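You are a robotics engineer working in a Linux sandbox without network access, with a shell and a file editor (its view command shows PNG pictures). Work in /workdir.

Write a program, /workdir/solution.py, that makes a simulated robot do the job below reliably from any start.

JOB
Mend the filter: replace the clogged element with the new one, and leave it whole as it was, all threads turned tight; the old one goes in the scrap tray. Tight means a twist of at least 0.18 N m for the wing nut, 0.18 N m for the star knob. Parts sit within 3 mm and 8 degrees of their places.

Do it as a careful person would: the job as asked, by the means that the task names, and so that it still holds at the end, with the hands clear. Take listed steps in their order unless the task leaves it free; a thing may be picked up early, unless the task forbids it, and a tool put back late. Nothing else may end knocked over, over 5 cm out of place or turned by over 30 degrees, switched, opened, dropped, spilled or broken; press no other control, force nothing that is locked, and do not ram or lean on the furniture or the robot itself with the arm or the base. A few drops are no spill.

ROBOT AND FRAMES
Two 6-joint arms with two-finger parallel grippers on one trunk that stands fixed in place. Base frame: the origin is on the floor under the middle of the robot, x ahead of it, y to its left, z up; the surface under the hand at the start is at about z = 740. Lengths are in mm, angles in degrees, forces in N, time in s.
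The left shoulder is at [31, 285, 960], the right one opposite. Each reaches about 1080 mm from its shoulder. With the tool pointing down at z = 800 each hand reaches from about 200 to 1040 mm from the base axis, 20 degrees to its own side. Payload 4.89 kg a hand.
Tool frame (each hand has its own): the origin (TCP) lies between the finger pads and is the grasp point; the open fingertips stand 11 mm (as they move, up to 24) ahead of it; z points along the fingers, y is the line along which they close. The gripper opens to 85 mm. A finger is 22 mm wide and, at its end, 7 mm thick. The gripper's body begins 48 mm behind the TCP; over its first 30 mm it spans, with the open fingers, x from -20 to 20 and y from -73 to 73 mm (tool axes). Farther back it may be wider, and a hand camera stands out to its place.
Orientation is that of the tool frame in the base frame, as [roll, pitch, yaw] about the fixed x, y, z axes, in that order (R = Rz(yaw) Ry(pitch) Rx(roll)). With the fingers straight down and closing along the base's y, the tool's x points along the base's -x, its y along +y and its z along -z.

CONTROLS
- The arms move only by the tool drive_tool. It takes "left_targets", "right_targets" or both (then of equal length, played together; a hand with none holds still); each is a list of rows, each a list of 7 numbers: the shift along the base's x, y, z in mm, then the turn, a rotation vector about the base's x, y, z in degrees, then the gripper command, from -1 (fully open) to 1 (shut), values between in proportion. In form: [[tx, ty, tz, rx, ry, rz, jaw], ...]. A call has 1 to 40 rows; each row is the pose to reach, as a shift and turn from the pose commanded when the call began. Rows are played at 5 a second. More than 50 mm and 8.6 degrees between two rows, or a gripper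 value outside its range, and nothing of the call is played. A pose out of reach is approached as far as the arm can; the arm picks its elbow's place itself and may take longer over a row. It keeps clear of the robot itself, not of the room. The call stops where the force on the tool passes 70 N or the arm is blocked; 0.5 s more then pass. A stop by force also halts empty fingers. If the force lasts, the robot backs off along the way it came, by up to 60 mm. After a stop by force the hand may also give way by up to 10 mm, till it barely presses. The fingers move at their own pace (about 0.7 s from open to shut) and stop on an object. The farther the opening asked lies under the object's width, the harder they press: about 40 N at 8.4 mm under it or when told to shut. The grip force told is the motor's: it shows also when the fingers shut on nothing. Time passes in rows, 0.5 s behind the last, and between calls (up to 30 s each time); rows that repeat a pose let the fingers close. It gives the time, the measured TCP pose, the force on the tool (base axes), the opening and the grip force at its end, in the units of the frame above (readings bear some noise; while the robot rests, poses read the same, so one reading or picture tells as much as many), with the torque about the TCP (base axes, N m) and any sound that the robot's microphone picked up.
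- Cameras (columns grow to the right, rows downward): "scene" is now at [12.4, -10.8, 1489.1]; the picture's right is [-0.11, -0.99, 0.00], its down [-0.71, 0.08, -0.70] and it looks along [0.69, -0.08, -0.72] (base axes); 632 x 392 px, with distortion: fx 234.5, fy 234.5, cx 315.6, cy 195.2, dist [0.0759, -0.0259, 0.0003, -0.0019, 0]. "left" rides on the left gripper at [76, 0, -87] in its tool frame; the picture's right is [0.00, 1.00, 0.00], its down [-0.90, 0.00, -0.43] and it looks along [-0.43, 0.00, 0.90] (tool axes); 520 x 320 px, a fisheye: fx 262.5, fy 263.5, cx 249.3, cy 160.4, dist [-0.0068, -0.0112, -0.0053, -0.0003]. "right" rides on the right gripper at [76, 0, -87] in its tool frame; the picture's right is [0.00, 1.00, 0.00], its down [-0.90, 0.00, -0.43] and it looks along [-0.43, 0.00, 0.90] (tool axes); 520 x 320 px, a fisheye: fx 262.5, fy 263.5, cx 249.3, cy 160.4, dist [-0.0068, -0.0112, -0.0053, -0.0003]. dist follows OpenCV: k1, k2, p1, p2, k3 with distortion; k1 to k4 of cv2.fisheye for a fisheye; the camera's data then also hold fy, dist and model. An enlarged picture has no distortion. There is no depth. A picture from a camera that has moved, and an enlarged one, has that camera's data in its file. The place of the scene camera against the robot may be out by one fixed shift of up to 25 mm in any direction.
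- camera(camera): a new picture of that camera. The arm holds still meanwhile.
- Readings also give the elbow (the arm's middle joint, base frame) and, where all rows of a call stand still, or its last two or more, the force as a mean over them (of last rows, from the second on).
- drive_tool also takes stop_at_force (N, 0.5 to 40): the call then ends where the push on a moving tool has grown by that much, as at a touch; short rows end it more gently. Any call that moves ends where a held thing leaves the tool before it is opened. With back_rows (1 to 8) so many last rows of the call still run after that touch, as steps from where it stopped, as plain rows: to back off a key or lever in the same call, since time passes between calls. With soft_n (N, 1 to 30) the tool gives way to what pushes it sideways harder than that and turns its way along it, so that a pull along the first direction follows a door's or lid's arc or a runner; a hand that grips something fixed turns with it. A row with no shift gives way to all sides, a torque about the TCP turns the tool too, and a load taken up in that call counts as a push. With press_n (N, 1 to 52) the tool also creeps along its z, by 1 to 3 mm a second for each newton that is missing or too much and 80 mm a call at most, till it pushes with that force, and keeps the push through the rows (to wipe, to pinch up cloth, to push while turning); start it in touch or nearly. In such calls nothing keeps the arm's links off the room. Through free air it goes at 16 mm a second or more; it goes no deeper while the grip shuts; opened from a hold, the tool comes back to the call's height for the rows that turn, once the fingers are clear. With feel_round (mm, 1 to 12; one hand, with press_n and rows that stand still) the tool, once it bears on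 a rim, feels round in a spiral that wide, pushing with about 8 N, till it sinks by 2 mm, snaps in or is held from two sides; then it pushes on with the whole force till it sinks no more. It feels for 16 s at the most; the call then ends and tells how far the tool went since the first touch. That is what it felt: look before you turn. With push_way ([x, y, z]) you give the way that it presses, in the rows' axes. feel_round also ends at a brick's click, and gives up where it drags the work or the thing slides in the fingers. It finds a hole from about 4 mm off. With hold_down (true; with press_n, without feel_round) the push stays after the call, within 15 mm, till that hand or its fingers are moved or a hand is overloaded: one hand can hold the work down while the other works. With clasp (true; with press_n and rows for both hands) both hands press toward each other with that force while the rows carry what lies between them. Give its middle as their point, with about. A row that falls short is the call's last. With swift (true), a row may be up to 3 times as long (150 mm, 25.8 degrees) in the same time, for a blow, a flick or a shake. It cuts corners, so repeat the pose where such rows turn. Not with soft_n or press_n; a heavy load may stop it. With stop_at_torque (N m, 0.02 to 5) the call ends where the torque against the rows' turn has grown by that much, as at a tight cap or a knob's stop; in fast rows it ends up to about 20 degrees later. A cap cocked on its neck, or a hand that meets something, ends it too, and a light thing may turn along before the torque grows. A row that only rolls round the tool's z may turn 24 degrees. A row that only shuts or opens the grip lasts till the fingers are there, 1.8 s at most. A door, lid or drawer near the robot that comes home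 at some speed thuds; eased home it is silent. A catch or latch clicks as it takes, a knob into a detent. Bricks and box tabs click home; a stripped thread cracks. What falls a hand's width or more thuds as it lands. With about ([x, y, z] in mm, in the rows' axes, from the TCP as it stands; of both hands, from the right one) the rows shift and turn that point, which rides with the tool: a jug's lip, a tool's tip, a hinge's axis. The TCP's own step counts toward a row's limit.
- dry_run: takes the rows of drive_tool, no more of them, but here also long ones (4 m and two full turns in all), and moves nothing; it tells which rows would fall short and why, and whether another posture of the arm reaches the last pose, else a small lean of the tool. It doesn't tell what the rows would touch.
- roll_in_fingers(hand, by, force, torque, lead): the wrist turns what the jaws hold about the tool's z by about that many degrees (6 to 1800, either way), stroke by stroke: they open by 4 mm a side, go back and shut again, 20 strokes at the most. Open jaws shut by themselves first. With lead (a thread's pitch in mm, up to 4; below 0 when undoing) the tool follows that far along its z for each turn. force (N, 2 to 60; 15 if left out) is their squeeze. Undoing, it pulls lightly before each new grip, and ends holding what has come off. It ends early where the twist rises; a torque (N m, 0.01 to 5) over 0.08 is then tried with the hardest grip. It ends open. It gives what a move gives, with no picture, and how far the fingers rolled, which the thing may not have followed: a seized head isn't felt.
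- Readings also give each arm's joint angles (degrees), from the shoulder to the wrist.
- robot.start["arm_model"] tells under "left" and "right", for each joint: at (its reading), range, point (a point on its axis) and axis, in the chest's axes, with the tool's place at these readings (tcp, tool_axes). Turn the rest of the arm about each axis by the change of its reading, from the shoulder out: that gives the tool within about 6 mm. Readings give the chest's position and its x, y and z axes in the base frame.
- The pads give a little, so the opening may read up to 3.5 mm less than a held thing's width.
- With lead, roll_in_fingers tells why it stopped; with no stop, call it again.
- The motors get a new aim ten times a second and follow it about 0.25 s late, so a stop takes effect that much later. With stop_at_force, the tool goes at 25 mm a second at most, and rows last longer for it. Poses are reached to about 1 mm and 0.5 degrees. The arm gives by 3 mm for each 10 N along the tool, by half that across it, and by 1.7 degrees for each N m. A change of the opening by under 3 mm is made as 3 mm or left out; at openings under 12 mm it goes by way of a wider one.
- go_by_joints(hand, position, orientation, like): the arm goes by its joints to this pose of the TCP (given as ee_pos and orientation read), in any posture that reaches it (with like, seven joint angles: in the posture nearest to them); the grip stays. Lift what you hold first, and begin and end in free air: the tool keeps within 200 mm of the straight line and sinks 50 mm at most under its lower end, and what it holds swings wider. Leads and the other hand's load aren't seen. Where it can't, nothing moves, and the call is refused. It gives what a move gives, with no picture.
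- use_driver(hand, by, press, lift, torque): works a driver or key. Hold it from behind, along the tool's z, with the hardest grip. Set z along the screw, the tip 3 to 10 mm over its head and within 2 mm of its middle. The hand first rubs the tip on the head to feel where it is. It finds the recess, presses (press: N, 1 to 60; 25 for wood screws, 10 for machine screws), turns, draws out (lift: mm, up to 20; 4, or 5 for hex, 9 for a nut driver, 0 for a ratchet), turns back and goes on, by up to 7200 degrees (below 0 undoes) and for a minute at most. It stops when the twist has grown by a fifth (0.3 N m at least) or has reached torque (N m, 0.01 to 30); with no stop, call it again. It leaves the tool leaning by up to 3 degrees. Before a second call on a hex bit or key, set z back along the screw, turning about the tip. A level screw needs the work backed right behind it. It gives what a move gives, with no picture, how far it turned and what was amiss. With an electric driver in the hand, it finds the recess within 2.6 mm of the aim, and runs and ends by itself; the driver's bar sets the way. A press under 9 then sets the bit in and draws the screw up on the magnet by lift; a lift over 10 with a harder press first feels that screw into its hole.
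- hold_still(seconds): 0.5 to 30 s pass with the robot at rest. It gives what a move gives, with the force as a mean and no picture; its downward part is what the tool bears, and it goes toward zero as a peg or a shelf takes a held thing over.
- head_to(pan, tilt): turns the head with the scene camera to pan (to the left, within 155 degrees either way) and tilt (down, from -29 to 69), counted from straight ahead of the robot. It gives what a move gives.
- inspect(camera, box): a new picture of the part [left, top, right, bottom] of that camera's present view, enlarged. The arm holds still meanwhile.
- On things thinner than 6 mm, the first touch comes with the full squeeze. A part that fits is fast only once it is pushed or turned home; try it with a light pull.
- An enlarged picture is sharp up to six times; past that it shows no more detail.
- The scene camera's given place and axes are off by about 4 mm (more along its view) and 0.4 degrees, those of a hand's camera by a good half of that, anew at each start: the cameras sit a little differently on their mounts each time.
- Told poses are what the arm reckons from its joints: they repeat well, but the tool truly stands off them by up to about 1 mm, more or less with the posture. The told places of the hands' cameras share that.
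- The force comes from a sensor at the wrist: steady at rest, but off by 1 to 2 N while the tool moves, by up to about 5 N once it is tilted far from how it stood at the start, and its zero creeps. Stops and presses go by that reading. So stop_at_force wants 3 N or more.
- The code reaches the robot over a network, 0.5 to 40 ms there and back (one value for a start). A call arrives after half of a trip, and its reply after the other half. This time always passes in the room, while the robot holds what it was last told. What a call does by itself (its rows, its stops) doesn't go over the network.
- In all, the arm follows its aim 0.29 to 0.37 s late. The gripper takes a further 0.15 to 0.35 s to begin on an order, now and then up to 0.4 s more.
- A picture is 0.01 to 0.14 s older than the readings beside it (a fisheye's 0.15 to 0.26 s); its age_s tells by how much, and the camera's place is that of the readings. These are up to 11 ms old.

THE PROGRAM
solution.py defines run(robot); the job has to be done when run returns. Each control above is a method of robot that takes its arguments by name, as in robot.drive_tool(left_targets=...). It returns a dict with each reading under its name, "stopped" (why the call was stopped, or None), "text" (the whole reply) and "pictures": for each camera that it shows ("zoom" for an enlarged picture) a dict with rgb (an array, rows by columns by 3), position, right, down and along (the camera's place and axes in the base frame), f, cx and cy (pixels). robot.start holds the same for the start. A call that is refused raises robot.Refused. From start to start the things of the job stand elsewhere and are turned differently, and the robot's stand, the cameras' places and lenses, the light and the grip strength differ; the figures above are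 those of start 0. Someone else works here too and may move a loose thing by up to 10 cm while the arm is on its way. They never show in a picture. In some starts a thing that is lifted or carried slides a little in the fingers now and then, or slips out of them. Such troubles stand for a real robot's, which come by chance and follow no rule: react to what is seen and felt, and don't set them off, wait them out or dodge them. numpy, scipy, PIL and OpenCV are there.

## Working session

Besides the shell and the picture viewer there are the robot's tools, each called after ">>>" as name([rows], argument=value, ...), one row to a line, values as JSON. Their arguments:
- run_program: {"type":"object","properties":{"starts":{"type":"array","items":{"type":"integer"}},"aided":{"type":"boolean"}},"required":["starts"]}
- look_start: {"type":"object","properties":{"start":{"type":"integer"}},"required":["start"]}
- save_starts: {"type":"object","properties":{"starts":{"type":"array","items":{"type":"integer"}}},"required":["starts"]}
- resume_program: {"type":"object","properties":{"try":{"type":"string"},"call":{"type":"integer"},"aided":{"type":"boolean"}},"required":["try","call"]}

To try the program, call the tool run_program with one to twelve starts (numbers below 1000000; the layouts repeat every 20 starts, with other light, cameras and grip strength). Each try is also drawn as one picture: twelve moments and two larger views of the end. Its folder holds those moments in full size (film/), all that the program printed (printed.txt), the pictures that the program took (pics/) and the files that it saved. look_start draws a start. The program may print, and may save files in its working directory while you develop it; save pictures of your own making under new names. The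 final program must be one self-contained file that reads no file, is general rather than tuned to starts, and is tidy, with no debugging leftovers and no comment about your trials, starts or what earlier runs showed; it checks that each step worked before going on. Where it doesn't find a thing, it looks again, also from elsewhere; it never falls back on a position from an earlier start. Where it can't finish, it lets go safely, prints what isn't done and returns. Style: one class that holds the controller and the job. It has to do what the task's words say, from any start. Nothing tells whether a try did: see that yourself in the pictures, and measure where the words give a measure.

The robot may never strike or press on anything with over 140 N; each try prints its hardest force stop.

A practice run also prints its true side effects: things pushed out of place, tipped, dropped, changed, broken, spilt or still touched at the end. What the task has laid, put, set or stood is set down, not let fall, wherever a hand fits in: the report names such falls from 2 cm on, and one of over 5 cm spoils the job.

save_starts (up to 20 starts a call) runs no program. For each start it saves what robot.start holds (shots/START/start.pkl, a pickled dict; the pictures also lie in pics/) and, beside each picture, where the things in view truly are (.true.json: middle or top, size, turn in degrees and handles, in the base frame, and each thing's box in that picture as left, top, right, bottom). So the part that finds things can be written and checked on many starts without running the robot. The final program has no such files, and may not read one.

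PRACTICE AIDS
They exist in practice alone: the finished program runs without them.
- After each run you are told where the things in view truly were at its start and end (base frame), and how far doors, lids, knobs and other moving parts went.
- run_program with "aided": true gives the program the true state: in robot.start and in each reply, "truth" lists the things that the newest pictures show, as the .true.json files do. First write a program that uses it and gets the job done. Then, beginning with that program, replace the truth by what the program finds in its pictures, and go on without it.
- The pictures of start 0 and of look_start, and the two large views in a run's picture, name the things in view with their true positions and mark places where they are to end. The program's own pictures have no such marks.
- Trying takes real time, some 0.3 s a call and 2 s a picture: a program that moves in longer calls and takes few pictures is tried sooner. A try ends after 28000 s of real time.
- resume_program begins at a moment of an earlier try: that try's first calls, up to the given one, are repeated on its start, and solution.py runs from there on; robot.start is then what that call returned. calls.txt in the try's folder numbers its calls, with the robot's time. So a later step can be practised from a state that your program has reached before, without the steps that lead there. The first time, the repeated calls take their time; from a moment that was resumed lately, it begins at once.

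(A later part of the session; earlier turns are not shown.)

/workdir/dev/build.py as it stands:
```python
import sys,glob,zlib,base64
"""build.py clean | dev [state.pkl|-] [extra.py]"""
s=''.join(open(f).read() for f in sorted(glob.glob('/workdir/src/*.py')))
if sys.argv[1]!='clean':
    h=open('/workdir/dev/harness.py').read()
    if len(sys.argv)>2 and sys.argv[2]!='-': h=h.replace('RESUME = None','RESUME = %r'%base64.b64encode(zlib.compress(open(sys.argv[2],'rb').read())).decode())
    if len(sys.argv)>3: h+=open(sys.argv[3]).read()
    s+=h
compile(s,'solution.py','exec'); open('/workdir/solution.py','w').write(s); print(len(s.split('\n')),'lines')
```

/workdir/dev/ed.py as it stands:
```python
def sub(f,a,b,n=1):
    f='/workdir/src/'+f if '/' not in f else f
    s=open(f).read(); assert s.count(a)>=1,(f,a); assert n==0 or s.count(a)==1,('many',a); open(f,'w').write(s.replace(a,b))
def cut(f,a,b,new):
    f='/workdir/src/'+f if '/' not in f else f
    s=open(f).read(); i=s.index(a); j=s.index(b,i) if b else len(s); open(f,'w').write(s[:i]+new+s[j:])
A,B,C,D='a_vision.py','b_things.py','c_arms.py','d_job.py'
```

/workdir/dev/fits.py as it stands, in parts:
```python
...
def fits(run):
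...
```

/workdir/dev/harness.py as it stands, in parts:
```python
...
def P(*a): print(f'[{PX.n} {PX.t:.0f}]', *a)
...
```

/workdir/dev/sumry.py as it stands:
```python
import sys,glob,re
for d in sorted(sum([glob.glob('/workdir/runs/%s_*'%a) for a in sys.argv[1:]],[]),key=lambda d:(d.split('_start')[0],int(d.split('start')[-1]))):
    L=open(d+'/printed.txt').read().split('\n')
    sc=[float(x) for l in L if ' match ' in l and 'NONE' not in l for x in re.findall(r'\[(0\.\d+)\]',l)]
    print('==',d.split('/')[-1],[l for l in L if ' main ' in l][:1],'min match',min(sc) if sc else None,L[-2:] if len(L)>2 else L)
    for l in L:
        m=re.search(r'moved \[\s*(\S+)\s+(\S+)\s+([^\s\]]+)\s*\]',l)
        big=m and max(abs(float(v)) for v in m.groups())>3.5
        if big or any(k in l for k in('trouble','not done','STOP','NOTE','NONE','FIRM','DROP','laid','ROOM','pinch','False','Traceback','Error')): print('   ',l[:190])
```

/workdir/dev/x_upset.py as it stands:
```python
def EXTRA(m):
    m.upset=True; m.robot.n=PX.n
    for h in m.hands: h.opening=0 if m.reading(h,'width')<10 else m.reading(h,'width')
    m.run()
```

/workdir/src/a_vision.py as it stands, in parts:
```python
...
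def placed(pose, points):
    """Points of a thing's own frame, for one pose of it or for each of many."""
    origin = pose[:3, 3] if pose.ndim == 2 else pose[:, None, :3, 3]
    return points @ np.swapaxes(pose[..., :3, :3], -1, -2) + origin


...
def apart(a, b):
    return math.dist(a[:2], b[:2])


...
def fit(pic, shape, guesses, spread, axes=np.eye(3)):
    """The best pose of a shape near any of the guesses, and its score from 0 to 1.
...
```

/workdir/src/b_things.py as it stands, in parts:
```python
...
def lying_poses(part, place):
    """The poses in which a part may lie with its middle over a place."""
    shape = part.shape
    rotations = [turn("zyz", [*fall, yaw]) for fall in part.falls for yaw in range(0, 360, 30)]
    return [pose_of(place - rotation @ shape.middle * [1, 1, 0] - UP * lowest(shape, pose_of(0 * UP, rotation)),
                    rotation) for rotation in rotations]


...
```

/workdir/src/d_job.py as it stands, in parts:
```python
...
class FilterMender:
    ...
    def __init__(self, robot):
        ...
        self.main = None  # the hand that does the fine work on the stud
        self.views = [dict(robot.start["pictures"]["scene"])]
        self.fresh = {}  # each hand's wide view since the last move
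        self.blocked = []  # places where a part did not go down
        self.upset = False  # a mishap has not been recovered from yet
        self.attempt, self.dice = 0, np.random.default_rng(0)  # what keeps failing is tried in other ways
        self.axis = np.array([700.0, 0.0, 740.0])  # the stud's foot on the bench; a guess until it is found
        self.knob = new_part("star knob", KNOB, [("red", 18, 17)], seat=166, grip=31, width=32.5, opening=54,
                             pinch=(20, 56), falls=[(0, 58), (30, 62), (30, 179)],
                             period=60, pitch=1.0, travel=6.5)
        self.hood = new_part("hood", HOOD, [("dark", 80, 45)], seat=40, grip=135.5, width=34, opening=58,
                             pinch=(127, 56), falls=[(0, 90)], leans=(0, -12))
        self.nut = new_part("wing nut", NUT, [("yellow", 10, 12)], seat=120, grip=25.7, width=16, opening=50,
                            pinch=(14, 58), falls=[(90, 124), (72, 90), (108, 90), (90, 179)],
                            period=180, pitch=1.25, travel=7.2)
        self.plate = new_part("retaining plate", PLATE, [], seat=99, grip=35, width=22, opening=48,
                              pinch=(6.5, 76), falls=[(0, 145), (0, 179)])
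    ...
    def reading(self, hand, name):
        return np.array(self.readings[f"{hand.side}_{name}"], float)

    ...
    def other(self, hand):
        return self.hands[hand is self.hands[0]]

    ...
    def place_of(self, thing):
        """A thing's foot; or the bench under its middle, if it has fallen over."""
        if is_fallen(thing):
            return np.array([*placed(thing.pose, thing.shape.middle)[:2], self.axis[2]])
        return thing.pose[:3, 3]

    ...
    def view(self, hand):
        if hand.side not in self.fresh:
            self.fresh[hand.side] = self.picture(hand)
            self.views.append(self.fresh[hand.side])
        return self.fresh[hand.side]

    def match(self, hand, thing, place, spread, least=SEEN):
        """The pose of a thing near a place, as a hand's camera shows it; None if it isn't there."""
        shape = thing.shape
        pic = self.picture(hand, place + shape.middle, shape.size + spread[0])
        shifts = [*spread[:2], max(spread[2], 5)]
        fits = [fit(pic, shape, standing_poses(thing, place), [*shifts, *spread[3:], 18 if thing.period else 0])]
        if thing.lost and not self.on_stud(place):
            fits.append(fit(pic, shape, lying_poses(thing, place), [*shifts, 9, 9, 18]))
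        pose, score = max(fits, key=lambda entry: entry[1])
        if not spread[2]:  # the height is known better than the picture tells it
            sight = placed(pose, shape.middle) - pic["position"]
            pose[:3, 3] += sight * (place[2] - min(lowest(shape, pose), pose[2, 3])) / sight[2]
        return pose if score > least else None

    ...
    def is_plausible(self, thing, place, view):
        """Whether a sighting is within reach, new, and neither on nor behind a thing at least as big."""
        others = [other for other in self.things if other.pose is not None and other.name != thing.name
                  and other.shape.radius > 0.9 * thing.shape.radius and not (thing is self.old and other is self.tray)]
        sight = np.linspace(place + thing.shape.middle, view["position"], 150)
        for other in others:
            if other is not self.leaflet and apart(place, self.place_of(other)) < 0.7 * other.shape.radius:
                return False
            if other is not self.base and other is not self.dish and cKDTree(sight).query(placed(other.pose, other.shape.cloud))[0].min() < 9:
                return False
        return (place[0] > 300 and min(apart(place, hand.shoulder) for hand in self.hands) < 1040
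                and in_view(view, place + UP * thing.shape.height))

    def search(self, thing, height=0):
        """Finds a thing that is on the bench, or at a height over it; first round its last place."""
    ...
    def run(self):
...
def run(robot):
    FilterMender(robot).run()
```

>>> resume_program(try="028_start11", call=340, aided=true)

```text
start 11: the program ran to its end; ended at 2816 s after 607 calls; force stops 0; side effects: none; picture: runs/032_start11/film.png
truly, at the start (base frame, mm): new element middle [549.0, -233.0, 772.0], turned -99.0 degrees; filter hood middle [620.0, 20.0, 843.0], turned -90.0 degrees; star knob middle [620.0, 20.0, 919.0], turned -90.0 degrees; scrap top [700.0, 380.0, 744.0], turned -90.0 degrees; scrap tray middle [700.0, 380.0, 755.0], turned -90.0 degrees; leaflet middle [859.0, -250.0, 873.0], turned -83.0 degrees
truly, at the end (base frame, mm): filter hood middle [620.0, 20.0, 843.0], turned -90.0 degrees; star knob middle [615.0, -137.0, 756.0], turned 16.0 degrees; clogged element middle [696.0, 378.0, 776.0], turned -90.0 degrees; scrap top [700.0, 380.0, 744.0], turned -90.0 degrees
 knob [0.21, 0.35] NONE [699.01 619.73 739.7 ] 
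[871 2556]   match r star knob [0.29, 0.42] NONE [ 611.01 -136.27  739.7 ] 
[872 2556]   match r star knob [0.24, 0.22] NONE [735.01 283.73 739.7 ] 
[876 2578]   match l star knob [0.27, 0.41] NONE [ 619.01 -136.27  739.7 ] 
[880 2593]   match r star knob [0.33, 0.44] NONE [ 611.01 -132.27  739.7 ] 
[883 2603]   match r star knob [0.31, 0.47] NONE [ 611.01 -140.27  739.7 ] 
[884 2603]   match r star knob [0.22, 0.41] NONE [643.01 275.73 739.7 ] 
[887 2620]   match r star knob [0.47, 0.49] [ 620.27 -151.46  752.42] 113 t77 err [ 1.8  -2.27 -0.69] tilt 90 dyaw -23
[889 2620]   match l clogged element [0.69, 0.35] [704.75 377.39 739.7 ] -0 t0 err [ 8.75 -0.61 -4.3 ] tilt 0
[890 2620]   match r star knob [0.47, 0.72] [ 619.19 -151.75  756.67] 105 t91 err [ 0.66 -2.24  0.51] tilt 90 dyaw 29
[892 2641]   match r star knob [0.23, 0.23] NONE [ 615.66 -139.24  739.7 ] 
trouble: the star knob is not where it was
[892 2641] STEP withdraw
[894 2641]   match r star knob [0.23, 0.3] NONE [ 611.01 -136.27  739.7 ] 
[898 2659]   match r star knob [0.24, 0.3] NONE [ 615.01 -136.27  739.7 ] 
[899 2659]   match r star knob [0.26, 0.34] NONE [651.01 295.73 739.7 ] 
[900 2659]   match r star knob [0.18, 0.28] NONE [739.01 295.73 739.7 ] 
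[903 2684]   match r star knob [0.28, 0.41] NONE [743.01 295.73 739.7 ] 
[904 2684]   match r star knob [0.27, 0.34] NONE [659.01 295.73 739.7 ] 
[907 2700]   match r star knob [0.31, 0.33] NONE [ 611.01 -132.27  739.7 ] 
[910 2710]   match r star knob [0.25, 0.28] NONE [ 611.01 -136.27  739.7 ] 
[911 2710]   match r star knob [0.26, 0.37] NONE [643.01 295.73 739.7 ] 
[912 2710]   match r star knob [0.22, 0.34] NONE [703.01 619.73 739.7 ] 
[915 2735]   match r star knob [0.27, 0.43] NONE [ 611.01 -136.27  739.7 ] 
[916 2735]   match r star knob [0.22, 0.21] NONE [735.01 283.73 739.7 ] 
[920 2758]   match l star knob [0.28, 0.35] NONE [ 619.01 -136.27  739.7 ] 
[924 2773]   match r star knob [0.33, 0.42] NONE [ 611.01 -132.27  739.7 ] 
[927 2783]   match r star knob [0.31, 0.46] NONE [ 611.01 -140.27  739.7 ] 
[928 2783]   match r star knob [0.22, 0.44] NONE [643.01 275.73 739.7 ] 
[931 2801]   match r star knob [0.45, 0.72] [ 619.61 -151.94  756.81] 105 t91 err [ 1.03 -2.44  0.56] tilt 90 dyaw 29
[933 2801]   match l clogged element [0.7, 0.37] [704.53 377.03 739.7 ] -0 t0 err [ 8.53 -0.97 -4.3 ] tilt 0
not done: fit the star knob; see that the clogged element is still in the tray
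[935 2816] END
```

```bash
cd /workdir; head -32 runs/032_start11/printed.txt | cut -c1-200
```

```text
done: find the things
done: measure the filter
done: take the star knob off
done: take the hood off
done: take the wing nut off
done: take the retaining plate off
done: put the clogged element in the tray
done: fit the new element
done: fit the retaining plate
done: fit the wing nut
done: fit the hood
[329 908] STEP install star knob
[333 911]   match l star knob [0.37, 0.68] [530.44 -41.37 747.64] 86 t62 err [ 6.93 -1.44 -0.25] tilt 62 dyaw 7
[334 911]   match l clogged element [0.7, 0.29] [704.48 376.94 739.7 ] -0 t0 err [ 8.48 -1.06 -4.3 ] tilt 0
[335 911]   match l star knob [0.37, 0.68] [530.44 -41.38 747.64] 86 t62 err [ 6.91 -1.44 -0.26] tilt 62 dyaw 7
[338 931]   match r star knob [0.18, 0.55] [522.94 -40.45 747.7 ] 85 t63 err [-0.34 -0.51 -0.36] tilt 62 dyaw 6
[338 931]   best pinch star knob tilt 63 at [-92.35 -49.23   0.  ] ('right', array([527.1 , -28.2 , 768.85, -18.76,  -0.  ]))
[341 948]   pinched z 769.7 yaw -19 F [-0.6 -1.5  0.8] Tz 0.01 w 26.0 g 27.8
[345 965]   laid star knob tilt 63 low 0.1 [ 615.34 -136.89  769.8    15.8     0.78] z 769.8 yaw 16 F [-0.4 -1.2 -0.3] Tz 0.01 w 26.0 g 27.7
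[349 969]   match r star knob [0.21, 0.34] NONE [ 611.01 -136.27  739.7 ] 
[353 979]   match r star knob [0.23, 0.26] NONE [ 615.01 -136.27  739.7 ] 
[354 979]   match r star knob [0.25, 0.33] NONE [651.01 295.73 739.7 ] 
[355 979]   match r star knob [0.2, 0.28] NONE [735.01 295.73 739.7 ] 
[358 996]   match r star knob [0.26, 0.39] NONE [743.01 295.73 739.7 ] 
[359 996]   match r star knob [0.26, 0.34] NONE [659.01 295.73 739.7 ] 
[362 1009]   match r star knob [0.3, 0.32] NONE [ 611.01 -132.27  739.7 ] 
[365 1016]   match r star knob [0.25, 0.27] NONE [ 611.01 -136.27  739.7 ] 
[366 1016]   match r star knob [0.4, 0.37] NONE [643.01 295.73 739.7 ] 
[367 1016]   match r star knob [0.21, 0.31] NONE [703.01 619.73 739.7 ] 
[370 1033]   match r star knob [0.28, 0.43] NONE [ 611.01 -136.27  739.7 ] 
[371 1033]   match r star knob [0.23, 0.18] NONE [735.01 283.73 739.7 ] 
[375 1049]   match l star knob [0.29, 0.36] NONE [ 619.01 -136.27  739.7 ] 
```

```bash
cd /workdir; cat > /tmp/e.py <<'E'
import sys; sys.path.insert(0,'/workdir/dev')
from ed import *
sub(D,"falls=[(0, 58), (30, 62), (30, 179)]","falls=[(0, 58), (30, 62), (30, 90), (30, 179)]")
sub(D,'''            fits.append(fit(pic, shape, lying_poses(thing, place), [*shifts, 9, 9, 18]))
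''','''            last = [thing.pose] if apart(self.place_of(thing), place) < 20 else []
            fits.append(fit(pic, shape, lying_poses(thing, place) + last, [*shifts, 11, 11, 18]))
''')
sub(D,'''        others = [other for other in self.things if other.pose is not None and other.name != thing.name
                  and other.shape.radius > 0.9 * thing.shape.radius and not (thing is self.old and other is self.tray)]
''','''        others = [other for other in self.things if other.pose is not None and other.name != thing.name
                  and other.shape.radius > 0.9 * thing.shape.radius and not (thing is self.old and other is self.tray)]
''')
sub(D,'''            if other is not self.base and other is not self.dish and cKDTree(sight).query(placed(other.pose, other.shape.cloud))[0].min() < 9:
                return False
''','''            if other is not self.base and sight.query(placed(other.pose, other.shape.cloud))[0].min() < 9:
                return False
''')
sub(D,'''sight = np.linspace(place + thing.shape.middle, view["position"], 150)''','''sight = cKDTree(np.linspace(place + thing.shape.middle, view["position"], 150))''')
E
python3 /tmp/e.py; awk 'length>120{print FILENAME": "FNR}' src/*.py; python3 dev/build.py dev runs/028_start11/state_328.pkl dev/x_upset.py
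```

```text
1398 lines
```

>>> resume_program(try="028_start11", call=340, aided=true)

```text
start 11: the program ran to its end; ended at 1374 s after 113 calls; force stops 0; side effects: none; picture: runs/033_start11/film.png
truly, at the start (base frame, mm): new element middle [549.0, -233.0, 772.0], turned -99.0 degrees; filter hood middle [620.0, 20.0, 843.0], turned -90.0 degrees; star knob middle [620.0, 20.0, 919.0], turned -90.0 degrees; scrap top [700.0, 380.0, 744.0], turned -90.0 degrees; scrap tray middle [700.0, 380.0, 755.0], turned -90.0 degrees; leaflet middle [859.0, -250.0, 873.0], turned -83.0 degrees
truly, at the end (base frame, mm): filter hood middle [620.0, 20.0, 843.0], turned -90.0 degrees; star knob middle [620.0, 20.0, 919.0], turned 47.0 degrees; clogged element middle [696.0, 378.0, 776.0], turned -90.0 degrees; scrap top [700.0, 380.0, 744.0], turned -90.0 degrees
aw -61 F [ 0.4 -0.7 -0.8] Tz 0.01 w 36.9 g 27.6
[380 1153]   laid star knob tilt 0 low -0.1 [ 624.51 -158.97  765.    -58.32   62.  ] z 765.0 yaw -58 F [-0.6  0.1  0.6] Tz -0.11 w 36.9 g 27.9
[384 1157]   match r star knob [0.74, 0.73] [ 618.54 -150.12  739.7 ] 29 t0 err [-1.46 -0.12 -0.3 ] tilt 0 dyaw 0
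[386 1170]   match r star knob [0.68, 0.68] [ 618.72 -150.45  739.76] 29 t0 err [-1.36 -0.39 -0.24] tilt 0 dyaw 0
[388 1182]   match r star knob [0.66, 0.66] [ 619.22 -150.42  739.81] 29 t0 err [-0.84 -0.41 -0.19] tilt 0 dyaw 0
[391 1200]   match r star knob [0.73] [ 617.82 -150.49  739.81] 29 t0 err [-2.18 -0.49 -0.19] tilt 0 dyaw 0
[392 1203]   grasp r star knob [ 619.22 -150.42  770.81   29.16    0.  ] z 771.5 yaw 29 F [ 0.4 -0.4 -0.5] Tz 0.0 w 32.9 g 27.9
[395 1209]   grip star knob [0.61, 0.66] True moved [-1.12 -1.18  0.98] tilt 0.4 foot [619.39  18.49 981.92] err [-0.7  -0.49 -1.08] tilt 0 dyaw -0
[397 1217]   touch True -1.2 z 943.7 yaw -1 F [ 0.  -0.1  0.1] Tz 0.0 w 32.9 g 28.0
[398 1217]   grip star knob [0.68, 0.68] True moved [-0.03  0.11  0.15] tilt 0.3 foot [619.23  19.68 910.88] err [-0.77 -0.24 -1.12] tilt 0 dyaw -0
[401 1223]   match r star knob [0.69] [619.01  19.86 912.11] -1 t0 err [-0.99 -0.14  0.11] tilt 0 dyaw -0
[403 1225]   match r star knob [0.7] [618.87  19.65 911.94] -1 t0 err [-1.13 -0.35 -0.06] tilt 0 dyaw -0
[406 1232]   grasp r star knob [618.87  19.65 942.94  -1.1    0.  ] z 942.7 yaw -1 F [ 0.1  0.7 -0.8] Tz 0.02 w 32.9 g 27.7
[426 1342]   screw 139d:0.03 -7N/8 300d:0.03 300d:0.04 300d:0.04 300d:0.04 300d:0.04 300d:0.04 *223d:-0.13 8d:0.30 3d:0.37 3d:0.48 z 937.2 yaw -77 F [-1.4 -0.5 -0.4] Tz 0.48 w 32.5 g 28.1
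[429 1346]   match r star knob [0.65] [619.09  19.61 906.02] 47 t0 err [-0.91 -0.39  0.02] tilt 0 dyaw -0
done: fit the star knob
[429 1346] STEP check_scrap clogged element
[431 1346]   match r scrap tray [0.25] NONE [635.01 -48.27 739.7 ] 
[433 1346]   match l scrap tray [0.72] [704.85 380.49 739.7 ] 90 t0 err [4.85 0.49]
[434 1346]   match r clogged element [0.2, 0.36] NONE [1039.01  143.73  739.7 ] 
[435 1346]   match r clogged element [0.07, 0.09] NONE [1003.01  327.73  739.7 ] 
[436 1346]   match l clogged element [0.71, 0.37] [704.66 377.16 739.7 ] -0 t0 err [ 8.66 -0.84 -4.3 ] tilt 0
[439 1366]   match l clogged element [0.64, 0.66] [703.54 376.67 740.48] -6 t3 err [ 6.1  -1.31 -3.55] tilt 0
done: see that the clogged element is still in the tray
[439 1366] STEP withdraw
The filter is mended.
[441 1374] END
```

```bash
cd /workdir; cat > dev/x_upset.py <<'E'
class Stop(Exception): pass
def EXTRA(m):
    m.upset=True
    for h in m.hands: h.opening=0 if m.reading(h,'width')<10 else m.reading(h,'width')
    p=m.persist
    def once(*a):
        r=p(*a)
        if m.count>=m.skip: P('RESULT',r); raise Stop
        return r
    m.persist=once
    try: m.run()
    except Stop: pass
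E
python3 dev/build.py dev runs/028_start17/state_211.pkl dev/x_upset.py
```

```text
1406 lines
```

>>> resume_program(try="028_start17", call=220, aided=true)

```text
start 17: the program ran to its end; ended at 813 s after 76 calls; force stops 0; side effects: none; picture: runs/034_start17/film.png
truly, at the start (base frame, mm): new element middle [729.0, -375.0, 772.0], turned -63.0 degrees; filter hood middle [720.0, -80.0, 843.0], turned -90.0 degrees; star knob middle [720.0, -80.0, 919.0], turned -90.0 degrees; scrap top [800.0, 280.0, 744.0], turned -90.0 degrees
truly, at the end (base frame, mm): new element middle [720.0, -80.0, 812.0], turned -94.0 degrees; retaining plate middle [720.0, -80.0, 849.0], turned -84.0 degrees; filter hood middle [504.0, -1.0, 803.0], turned -90.0 degrees; wing nut middle [720.0, -80.0, 870.0], turned -3.0 degrees; star knob middle [651.0, -268.0, 753.0], turned -180.0 degrees; clogged element middle [799.0, 283.0, 776.0], turned -91.0 degrees; scrap top [800.0, 280.0, 744.0], turned -90.0 degrees; leaflet middle [934.0, -180.0, 873.0], turned -85.0 degrees; scrap tray middle [800.0, 280.0, 755.0], turned -90.0 degrees
 0.72] [ 650.72 -265.02  739.63] 0 t0 err [-0.31  2.98 -0.37] tilt 0 dyaw 0
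[216 551]   match r hood [0.17, 0.34] NONE [ 343.85 -101.76  739.6 ] 
[217 551]   match r hood [0.32, 0.32] NONE [ 847.85 -229.76  739.6 ] 
[218 551]   match r hood [0.35, 0.36] NONE [ 671.85 -125.76  739.6 ] 
[220 551]   match l hood [0.33, 0.23] NONE [491.85  70.24 739.6 ] 
[221 551]   match l hood [0.77, 0.78] [506.33  -2.91 739.8 ] -4 t0 err [ 2.26 -1.65 -0.21] tilt 0
[222 551]   match r wing nut [0.7, 0.63] [ 597.3  -121.68  739.6 ] 126 t0 err [ 0.3   2.32 -0.4 ] tilt 0 dyaw 0
[223 551]   match r clogged element [0.14, 0.33] NONE [327.85 -97.76 739.6 ] 
[224 551]   match r clogged element [0.1, 0.12] NONE [ 647.85 -237.76  739.6 ] 
[225 551]   match l clogged element [0.69, 0.36] [803.78 281.17 739.6 ] -0 t0 err [ 4.78 -1.83 -4.4 ] tilt 0
[226 551]   match r wing nut [0.69, 0.69] [ 597.3  -121.58  739.67] 126 t1 err [ 0.3   2.33 -0.33] tilt 0 dyaw 0
[229 606]   match r wing nut [0.72, 0.72] [ 597.76 -121.93  739.67] 126 t0 err [ 0.76  2.07 -0.33] tilt 0 dyaw 0
[232 622]   match r wing nut [0.69, 0.69] [ 597.3  -122.04  739.75] 126 t1 err [ 0.33  1.86 -0.25] tilt 0 dyaw 0
[235 641]   match r wing nut [0.69] [ 597.84 -122.98  739.75] 126 t0 err [ 0.84  1.02 -0.25] tilt 0 dyaw 0
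[236 644]   grasp r wing nut [ 597.3  -122.04  765.45  126.12    0.  ] z 765.1 yaw 126 F [0.  0.3 0.2] Tz -0.02 w 16.0 g 36.5
[240 654]   grip wing nut [0.66, 0.67] True moved [0.01 0.98 0.95] tilt 0.1 foot [719.42 -76.64 935.5 ] err [ 0.4   2.36 -1.5 ] tilt 0 dyaw -0
[242 662]   touch True -0.8 z 892.3 yaw 0 F [-0.1 -0.2  0. ] Tz -0.01 w 16.0 g 37.1
[243 662]   grip wing nut [0.56, 0.56] True moved [0.   0.7  0.09] tilt 0.2 foot [720.46 -77.64 865.91] err [ 0.42  2.36 -1.09] tilt 0 dyaw 0
[246 667]   match r wing nut [0.55] [719.63 -77.38 867.56] -1 t0 err [-0.37  2.62  0.56] tilt 0 dyaw 0
[248 670]   match r wing nut [0.53] [719.53 -77.56 868.  ] -1 t0 err [-0.47  2.44  1.  ] tilt 0 dyaw 0
[251 678]   grasp r wing nut [719.53 -77.56 893.7   -0.97   0.  ] z 893.7 yaw -1 F [-1.2 -3.1  0.4] Tz -0.02 w 16.0 g 36.7
[284 809]   screw 149d:0.02 -8N/2 180d:0.01 180d:0.02 180d:0.01 180d:0.01 180d:-0.01 180d:0.00 180d:0.01 180d:0.01 180d:0.00 180d:0.01 180d:0.01 *29d:-0.10 8d:0.15 7d:0.14 8d:0.27 3d:0.31 3d:0.35 3d:0.40 z 886.7 yaw -31 F [-0.3 -0.4  1.3] Tz 0.4 w 16.0 g 36.3
[287 813]   match r wing nut [0.59] [719.88 -77.49 860.38] -3 t0 err [-0.12  2.51  0.38] tilt 0 dyaw -0
[287 813] RESULT True
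[287 813] END
```

```bash
cd /workdir; python3 dev/sumry.py 034; python3 dev/build.py dev runs/028_start7/state_185.pkl dev/x_upset.py
```

```text
== 034_start17 [] min match 0.53 ['[287 813] END', '']
    [216 551]   match r hood [0.17, 0.34] NONE [ 343.85 -101.76  739.6 ] 
    [217 551]   match r hood [0.32, 0.32] NONE [ 847.85 -229.76  739.6 ] 
    [218 551]   match r hood [0.35, 0.36] NONE [ 671.85 -125.76  739.6 ] 
    [220 551]   match l hood [0.33, 0.23] NONE [491.85  70.24 739.6 ] 
    [223 551]   match r clogged element [0.14, 0.33] NONE [327.85 -97.76 739.6 ] 
    [224 551]   match r clogged element [0.1, 0.12] NONE [ 647.85 -237.76  739.6 ] 
1406 lines
```

>>> resume_program(try="028_start7", call=193, aided=true)

```text
start 7: the program ran to its end; ended at 866 s after 91 calls; force stops 0; side effects: none; picture: runs/035_start7/film.png
truly, at the start (base frame, mm): new element middle [609.0, -360.0, 772.0], turned -112.0 degrees; filter hood middle [670.0, -130.0, 843.0], turned -90.0 degrees; star knob middle [670.0, -130.0, 919.0], turned -90.0 degrees; scrap top [750.0, 230.0, 744.0], turned -90.0 degrees; scrap tray middle [750.0, 230.0, 755.0], turned -90.0 degrees
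truly, at the end (base frame, mm): 
6 ] 58 t0 err [-0.19  0.86 -0.4 ] tilt 0 dyaw -1 (old)
[248 500]   match r hood [0.75, 0.44] [ 438.79 -129.27  739.6 ] -0 t0 err [-1.21  0.73 -0.4 ] tilt 0 (old)
[249 500]   match r wing nut [0.74, 0.73] [ 735.98 -317.09  739.6 ] 141 t0 
[250 500]   match r retaining plate [0.44, 0.79] [ 493.5  -211.34  760.11] -125 t179 
[251 500]   match r retaining plate [0.21, 0.22] NONE [517.1    7.58 739.6 ] 
[252 500]   match r retaining plate [0.05, 0.08] NONE [333.1  243.58 739.6 ] 
[253 500]   match l retaining plate [0.23, 0.47] NONE [ 505.1  -144.42  739.6 ] 
[254 500]   match l retaining plate [0.23, 0.27] NONE [ 605.1  -188.42  739.6 ] 
[255 500]   match l retaining plate [0.07, 0.1] NONE [ 561.1  -304.42  739.6 ] 
trouble: -1.0023529411764707 is not a number from -1 to 1
[257 500]   match r star knob [0.65, 0.65] [515.81  -0.14 739.6 ] 58 t0 err [-0.19  0.86 -0.4 ] tilt 0 dyaw -1 (old)
[258 500]   match r hood [0.76, 0.44] [ 438.79 -129.27  739.6 ] -0 t0 err [-1.21  0.73 -0.4 ] tilt 0 (old)
[259 500]   match r wing nut [0.74, 0.73] [ 736.03 -317.1   739.6 ] 140 t0 
[260 500]   match r retaining plate [0.44, 0.79] [ 493.51 -211.35  760.11] -177 t179 
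[261 500]   match r retaining plate [0.21, 0.21] NONE [517.1    7.58 739.6 ] 
[262 500]   match r retaining plate [0.05, 0.08] NONE [333.1  243.58 739.6 ] 
[263 500]   match l retaining plate [0.23, 0.35] NONE [ 505.1  -144.42  739.6 ] 
[264 500]   match l retaining plate [0.24, 0.27] NONE [ 605.1  -188.42  739.6 ] 
[265 500]   match l retaining plate [0.1, 0.09] NONE [ 561.1  -304.42  739.6 ] 
trouble: -1.0023529411764707 is not a number from -1 to 1
[267 500]   match r star knob [0.65, 0.65] [515.8   -0.1  739.63] 58 t0 err [-0.2   0.85 -0.37] tilt 0 dyaw -1 (old)
[268 500]   match r hood [0.76, 0.45] [ 438.8  -129.27  739.6 ] -0 t0 err [-1.2   0.73 -0.4 ] tilt 0 (old)
[269 500]   match r wing nut [0.73, 0.72] [ 736.02 -317.09  739.6 ] 141 t0 
[270 500]   match r retaining plate [0.44, 0.79] [ 493.5  -211.34  760.1 ] -177 t179 
[271 500]   match r retaining plate [0.21, 0.23] NONE [517.1    7.58 739.6 ] 
[272 500]   match r retaining plate [0.05, 0.06] NONE [333.1  243.58 739.6 ] 
[273 500]   match l retaining plate [0.24, 0.46] NONE [ 505.1  -144.42  739.6 ] 
[274 500]   match l retaining plate [0.23, 0.2] NONE [ 605.1  -188.42  739.6 ] 
[275 500]   match l retaining plate [0.1, 0.16] NONE [ 561.1  -304.42  739.6 ] 
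trouble: -1.0023529411764707 is not a number from -1 to 1
[276 500] RESULT False
[276 500] END
```

```bash
cd /workdir; python3 dev/sumry.py 035; python3 dev/build.py dev runs/028_start16/state_172.pkl dev/x_upset.py
```

```text
== 035_start7 [] min match None ['[276 500] END', '']
    trouble: -1.0023529411764707 is not a number from -1 to 1
    [201 500]   match r retaining plate [0.21, 0.21] NONE [517.1    7.58 739.6 ] 
    [202 500]   match r retaining plate [0.03, 0.09] NONE [333.1  243.58 739.6 ] 
    [203 500]   match l retaining plate [0.24, 0.45] NONE [ 505.1  -144.42  739.6 ] 
    [204 500]   match l retaining plate [0.23, 0.26] NONE [ 605.1  -188.42  739.6 ] 
    [205 500]   match l retaining plate [0.09, 0.13] NONE [ 561.1  -304.42  739.6 ] 
    trouble: -1.0023529411764707 is not a number from -1 to 1
    [211 500]   match r retaining plate [0.2, 0.23] NONE [517.1    7.58 739.6 ] 
    [212 500]   match r retaining plate [0.05, 0.07] NONE [333.1  243.58 739.6 ] 
    [213 500]   match l retaining plate [0.23, 0.45] NONE [ 505.1  -144.42  739.6 ] 
    [214 500]   match l retaining plate [0.25, 0.22] NONE [ 605.1  -188.42  739.6 ] 
    [215 500]   match l retaining plate [0.1, 0.14] NONE [ 561.1  -304.42  739.6 ] 
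    trouble: -1.0023529411764707 is not a number from -1 to 1
    [221 500]   match r retaining plate [0.19, 0.23] NONE [517.1    7.58 739.6 ] 
    [222 500]   match r retaining plate [0.03, 0.07] NONE [333.1  243.58 739.6 ] 
    [223 500]   match l retaining plate [0.24, 0.47] NONE [ 505.1  -144.42  739.6 ] 
    [224 500]   match l retaining plate [0.25, 0.25] NONE [ 605.1  -188.42  739.6 ] 
    [225 500]   match l retaining plate [0.1, 0.16] NONE [ 561.1  -304.42  739.6 ] 
    trouble: -1.0023529411764707 is not a number from -1 to 1
    [231 500]   match r retaining plate [0.2, 0.21] NONE [517.1    7.58 739.6 ] 
    [232 500]   match r retaining plate [0.06, 0.07] NONE [333.1  243.58 739.6 ] 
    [233 500]   match l retaining plate [0.24, 0.37] NONE [ 505.1  -144.42  739.6 ] 
    [234 500]   match l retaining plate [0.26, 0.27] NONE [ 605.1  -188.42  739.6 ] 
    [235 500]   match l retaining plate [0.09, 0.16] NONE [ 561.1  -304.42  739.6 ] 
    trouble: -1.0023529411764707 is not a number from -1 to 1
    [241 500]   match r retaining plate [0.21, 0.22] NONE [517.1    7.58 739.6 ] 
    [242 500]   match r retaining plate [0.05, 0.08] NONE [333.1  243.58 739.6 ] 
    [243 500]   match l retaining plate [0.22, 0.45] NONE [ 505.1  -144.42  739.6 ] 
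    [244 500]   match l retaining plate [0.25, 0.24] NONE [ 605.1  -188.42  739.6 ] 
    [245 500]   match l retaining plate [0.07, 0.17] NONE [ 561.1  -304.42  739.6 ] 
    trouble: -1.0023529411764707 is not a number from -1 to 1
    [251 500]   match r retaining plate [0.21, 0.22] NONE [517.1    7.58 739.6 ] 
    [252 500]   match r retaining plate [0.05, 0.08] NONE [333.1  243.58 739.6 ] 
    [253 500]   match l retaining plate [0.23, 0.47] NONE [ 505.1  -144.42  739.6 ] 
    [254 500]   match l retaining plate [0.23, 0.27] NONE [ 605.1  -188.42  739.6 ] 
    [255 500]   match l retaining plate [0.07, 0.1] NONE [ 561.1  -304.42  739.6 ] 
    trouble: -1.0023529411764707 is not a number from -1 to 1
    [261 500]   match r retaining plate [0.21, 0.21] NONE [517.1    7.58 739.6 ] 
    [262 500]   match r retaining plate [0.05, 0.08] NONE [333.1  243.58 739.6 ] 
    [263 500]   match l retaining plate [0.23, 0.35] NONE [ 505.1  -144.42  739.6 ] 
    [264 500]   match l retaining plate [0.24, 0.27] NONE [ 605.1  -188.42  739.6 ] 
    [265 500]   match l retaining plate [0.1, 0.09] NONE [ 561.1  -304.42  739.6 ] 
    trouble: -1.0023529411764707 is not a number from -1 to 1
    [271 500]   match r retaining plate [0.21, 0.23] NONE [517.1    7.58 739.6 ] 
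    [272 500]   match r retaining plate [0.05, 0.06] NONE [333.1  243.58 739.6 ] 
    [273 500]   match l retaining plate [0.24, 0.46] NONE [ 505.1  -144.42  739.6 ] 
    [274 500]   match l retaining plate [0.23, 0.2] NONE [ 605.1  -188.42  739.6 ] 
    [275 500]   match l retaining plate [0.1, 0.16] NONE [ 561.1  -304.42  739.6 ] 
    trouble: -1.0023529411764707 is not a number from -1 to 1
    [276 500] RESULT False
1406 lines
```

>>> resume_program(try="028_start16", call=219, aided=true)

```text
start 16: the program ran to its end; ended at 698 s after 40 calls; force stops 0; side effects: none; picture: runs/036_start16/film.png
truly, at the start (base frame, mm): new element middle [749.0, -325.0, 772.0], turned -105.0 degrees; filter hood middle [620.0, 20.0, 843.0], turned -90.0 degrees; star knob middle [620.0, 20.0, 919.0], turned -90.0 degrees; scrap top [700.0, 380.0, 744.0], turned -90.0 degrees
truly, at the end (base frame, mm): new element middle [749.0, -325.0, 772.0], turned -105.0 degrees; retaining plate middle [620.0, 20.0, 849.0], turned -90.0 degrees; filter hood middle [719.0, -152.0, 803.0], turned -90.0 degrees; wing nut middle [342.0, 229.0, 750.0], turned -9.0 degrees; star knob middle [468.0, 149.0, 753.0], turned 122.0 degrees; clogged element middle [620.0, 20.0, 812.0], turned -90.0 degrees; scrap top [700.0, 380.0, 744.0], turned -90.0 degrees; scrap tray middle [700.0, 380.0, 755.0], turned -90.0 degrees
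 t0 err [-0.86  2.73  0.5 ] tilt 0
[187 597]   match l new element [0.66, 0.35] [ 750.57 -326.28  740.5 ] -0 t0 err [ 1.57 -1.28  0.5 ] tilt 0
trouble: -1.0047058823529413 is not a number from -1 to 1
[189 597]   match r star knob [0.71, 0.71] [467.79 149.78 740.52] 2 t0 err [-0.2   0.81  0.52] tilt 0 dyaw -0
[190 597]   match r hood [0.76, 0.34] [ 718.18 -149.29  740.5 ] -0 t0 err [-0.82  2.71  0.5 ] tilt 0
[191 597]   match l new element [0.67, 0.36] [ 750.62 -326.29  740.5 ] -0 t0 err [ 1.62 -1.29  0.5 ] tilt 0
trouble: -1.0047058823529413 is not a number from -1 to 1
[193 597]   match r star knob [0.71, 0.72] [467.75 149.78 740.53] 2 t0 err [-0.22  0.81  0.53] tilt 0 dyaw -0
[194 597]   match r hood [0.76, 0.33] [ 718.15 -149.29  740.5 ] -0 t0 err [-0.85  2.71  0.5 ] tilt 0
[195 597]   match l new element [0.67, 0.36] [ 750.58 -326.22  740.5 ] -0 t0 err [ 1.58 -1.22  0.5 ] tilt 0
trouble: -1.0047058823529413 is not a number from -1 to 1
[197 597]   match r star knob [0.71, 0.71] [467.8  149.77 740.53] 2 t0 err [-0.2   0.81  0.53] tilt 0 dyaw -0
[198 597]   match r hood [0.76, 0.34] [ 718.17 -149.27  740.5 ] -0 t0 err [-0.83  2.73  0.5 ] tilt 0
[199 597]   match l new element [0.67, 0.37] [ 750.53 -326.24  740.5 ] -0 t0 err [ 1.53 -1.24  0.5 ] tilt 0
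trouble: -1.0047058823529413 is not a number from -1 to 1
[201 597]   match r star knob [0.71, 0.72] [467.76 149.79 740.52] 2 t0 err [-0.23  0.81  0.52] tilt 0 dyaw -0
[202 597]   match r hood [0.76, 0.33] [ 718.17 -149.29  740.5 ] -0 t0 err [-0.83  2.71  0.5 ] tilt 0
[203 597]   match l new element [0.67, 0.36] [ 750.57 -326.21  740.5 ] -0 t0 err [ 1.57 -1.21  0.5 ] tilt 0
trouble: -1.0047058823529413 is not a number from -1 to 1
[205 597]   match r star knob [0.71, 0.71] [467.77 149.77 740.53] 2 t0 err [-0.22  0.81  0.53] tilt 0 dyaw -0
[206 597]   match r hood [0.76, 0.33] [ 718.14 -149.27  740.5 ] -0 t0 err [-0.86  2.73  0.5 ] tilt 0
[207 597]   match l new element [0.67, 0.36] [ 750.54 -326.25  740.5 ] -0 t0 err [ 1.54 -1.25  0.5 ] tilt 0
trouble: -1.0047058823529413 is not a number from -1 to 1
[209 597]   match r star knob [0.72, 0.72] [467.82 149.76 740.54] 2 t0 err [-0.2   0.81  0.54] tilt 0 dyaw -0
[210 597]   match r hood [0.76, 0.34] [ 718.15 -149.3   740.5 ] -0 t0 err [-0.85  2.7   0.5 ] tilt 0
[211 597]   match l new element [0.67, 0.37] [ 750.55 -326.24  740.5 ] -0 t0 err [ 1.55 -1.24  0.5 ] tilt 0
trouble: -1.0047058823529413 is not a number from -1 to 1
[212 597] RESULT False
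[212 597] END
```

```bash
cd /workdir; python3 dev/sumry.py 036
```

```text
== 036_start16 [] min match None ['[212 597] END', '']
    trouble: -1.0047058823529413 is not a number from -1 to 1
    trouble: -1.0047058823529413 is not a number from -1 to 1
    trouble: -1.0047058823529413 is not a number from -1 to 1
    trouble: -1.0047058823529413 is not a number from -1 to 1
    trouble: -1.0047058823529413 is not a number from -1 to 1
    trouble: -1.0047058823529413 is not a number from -1 to 1
    trouble: -1.0047058823529413 is not a number from -1 to 1
    trouble: -1.0047058823529413 is not a number from -1 to 1
    trouble: -1.0047058823529413 is not a number from -1 to 1
    [212 597] RESULT False
```

```bash
cd /workdir; sed -i "s/else m.reading(h,'width')/else min(85,m.reading(h,'width'))/" dev/x_upset.py; cat > dev/sumry.py <<'E'
import sys,glob,re
args=[a for a in sys.argv[1:] if a!='-v']; V='-v' in sys.argv
for d in sorted(sum([glob.glob('/workdir/runs/%s*'%a+('' if '_' in a else '_*'))if '_' not in a else ['/workdir/runs/'+a] for a in args],[]),key=lambda d:(d.split('_start')[0],int(d.split('start')[-1]))):
    L=open(d+'/printed.txt').read().split('\n')
    g=lambda p:[m.group(1) for l in L for m in [re.search(p,l)] if m]
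    res=[l for l in L if l.startswith(('not done','The filter is')) or 'RESULT' in l]
    print('==',d.split('/')[-1],g(r'main (\w+)'),'base',g(r'base (-?\d+)'),'NONE x',sum('NONE' in l for l in L),[r[:50] for r in res],L[-2][:40] if len(L)>2 else L)
    last=None
    for l in L:
        m=re.search(r'moved \[\s*(\S+)\s+(\S+)\s+([^\s\]]+)\s*\]',l)
        big=m and max(abs(float(v)) for v in m.groups())>5
        if (big or any(k in l for k in('trouble','FIRM','DROP','ROOM','best pinch','False','Traceback','Error')+(('laid','pinched','NONE') if V else ()))) and l!=last: print('   ',re.sub(r'\s+',' ',l)[:130]); last=l
E
python3 dev/build.py dev runs/028_start7/state_185.pkl dev/x_upset.py
```

```text
1406 lines
```

>>> resume_program(try="028_start7", call=193, aided=true)

```text
start 7: the program ran to its end; ended at 2934 s after 692 calls; force stops 0; side effects: none; picture: runs/037_start7/film.png
truly, at the start (base frame, mm): new element middle [609.0, -360.0, 772.0], turned -112.0 degrees; filter hood middle [670.0, -130.0, 843.0], turned -90.0 degrees; star knob middle [670.0, -130.0, 919.0], turned -90.0 degrees; scrap top [750.0, 230.0, 744.0], turned -90.0 degrees; scrap tray middle [750.0, 230.0, 755.0], turned -90.0 degrees
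truly, at the end (base frame, mm): new element middle [670.0, -130.0, 812.0], turned -111.0 degrees; retaining plate middle [670.0, -129.0, 849.0], turned -73.0 degrees; filter hood middle [440.0, -130.0, 803.0], turned -90.0 degrees; wing nut middle [738.0, -318.0, 750.0], turned 141.0 degrees; star knob middle [516.0, -1.0, 753.0], turned 179.0 degrees; clogged element middle [745.0, 235.0, 776.0], turned 150.0 degrees; scrap top [750.0, 230.0, 744.0], turned -90.0 degrees; scrap tray middle [750.0, 230.0, 755.0], turned -90.0 degrees
29, 0.48] [ 882.55 -382.    765.89] -142 t68 err [ 114.46 -635.51    2.06] tilt 0
[827 2732]   match r retaining plate [0.05, 0.09] NONE [605.1  287.58 739.6 ] 
[828 2732]   match r retaining plate [0.08, 0.2] NONE [317.1  439.58 739.6 ] 
[829 2732]   match r retaining plate [0.14, 0.2] NONE [517.1    7.58 739.6 ] 
[830 2732]   match l retaining plate [0.16, 0.38] NONE [673.1  243.58 739.6 ] 
[831 2732]   match l retaining plate [0.21, 0.37] NONE [673.1  211.58 739.6 ] 
[832 2732]   match l retaining plate [0.05, 0.08] NONE [597.1  311.58 739.6 ] 
[836 2791]   match l retaining plate [0.05, 0.05] NONE [585.1  323.58 739.6 ] 
[837 2791]   match l retaining plate [0.2, 0.24] NONE [721.1  -80.42 739.6 ] 
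[838 2791]   match l retaining plate [0.22, 0.39] NONE [613.1  -64.42 739.6 ] 
[841 2808]   match l retaining plate [0.28, 0.4] NONE [721.1  -76.42 739.6 ] 
[842 2808]   match l retaining plate [0.15, 0.29] NONE [1017.1  -152.42  739.6 ] 
[843 2808]   match l retaining plate [0.13, 0.22] NONE [ 985.1  -112.42  739.6 ] 
[846 2824]   match l retaining plate [0.05, 0.07] NONE [613.1  327.58 739.6 ] 
[847 2824]   match l retaining plate [0.05, 0.08] NONE [577.1  307.58 739.6 ] 
[848 2824]   match l retaining plate [0.25, 0.38] NONE [513.1    7.58 739.6 ] 
[851 2841]   match l retaining plate [0.12, 0.2] NONE [721.1  135.58 739.6 ] 
[852 2841]   match l retaining plate [0.05, 0.06] NONE [613.1  327.58 739.6 ] 
[853 2841]   match l retaining plate [0.04, 0.06] NONE [609.1  271.58 739.6 ] 
[857 2863]   match r retaining plate [0.06, 0.17] NONE [665.1  251.58 739.6 ] 
[858 2863]   match r retaining plate [0.06, 0.07] NONE [601.1  319.58 739.6 ] 
[859 2863]   match r retaining plate [0.05, 0.09] NONE [629.1  359.58 739.6 ] 
[863 2882]   match l retaining plate [0.1, 0.29] NONE [661.1  103.58 739.6 ] 
[864 2882]   match l retaining plate [0.14, 0.33] NONE [1021.1   -28.42  739.6 ] 
[865 2882]   match l retaining plate [0.11, 0.32] NONE [961.1   23.58 739.6 ] 
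[868 2900]   match l retaining plate [0.05, 0.09] NONE [601.1  323.58 739.6 ] 
[869 2900]   match l retaining plate [0.06, 0.07] NONE [313.1   87.58 739.6 ] 
[870 2900]   match l retaining plate [0.1, 0.19] NONE [761.1  -36.42 739.6 ] 
[874 2920]   match r retaining plate [0.22, 0.5] [698.7  255.41 763.64] -160 t141 err [ 22.05 384.43 -93.48] tilt 0
[877 2934]   match l retaining plate [0.14, 0.22] NONE [692.24 255.43 739.6 ] 
trouble: the retaining plate is not where it was
[877 2934] RESULT False
[877 2934] END
```

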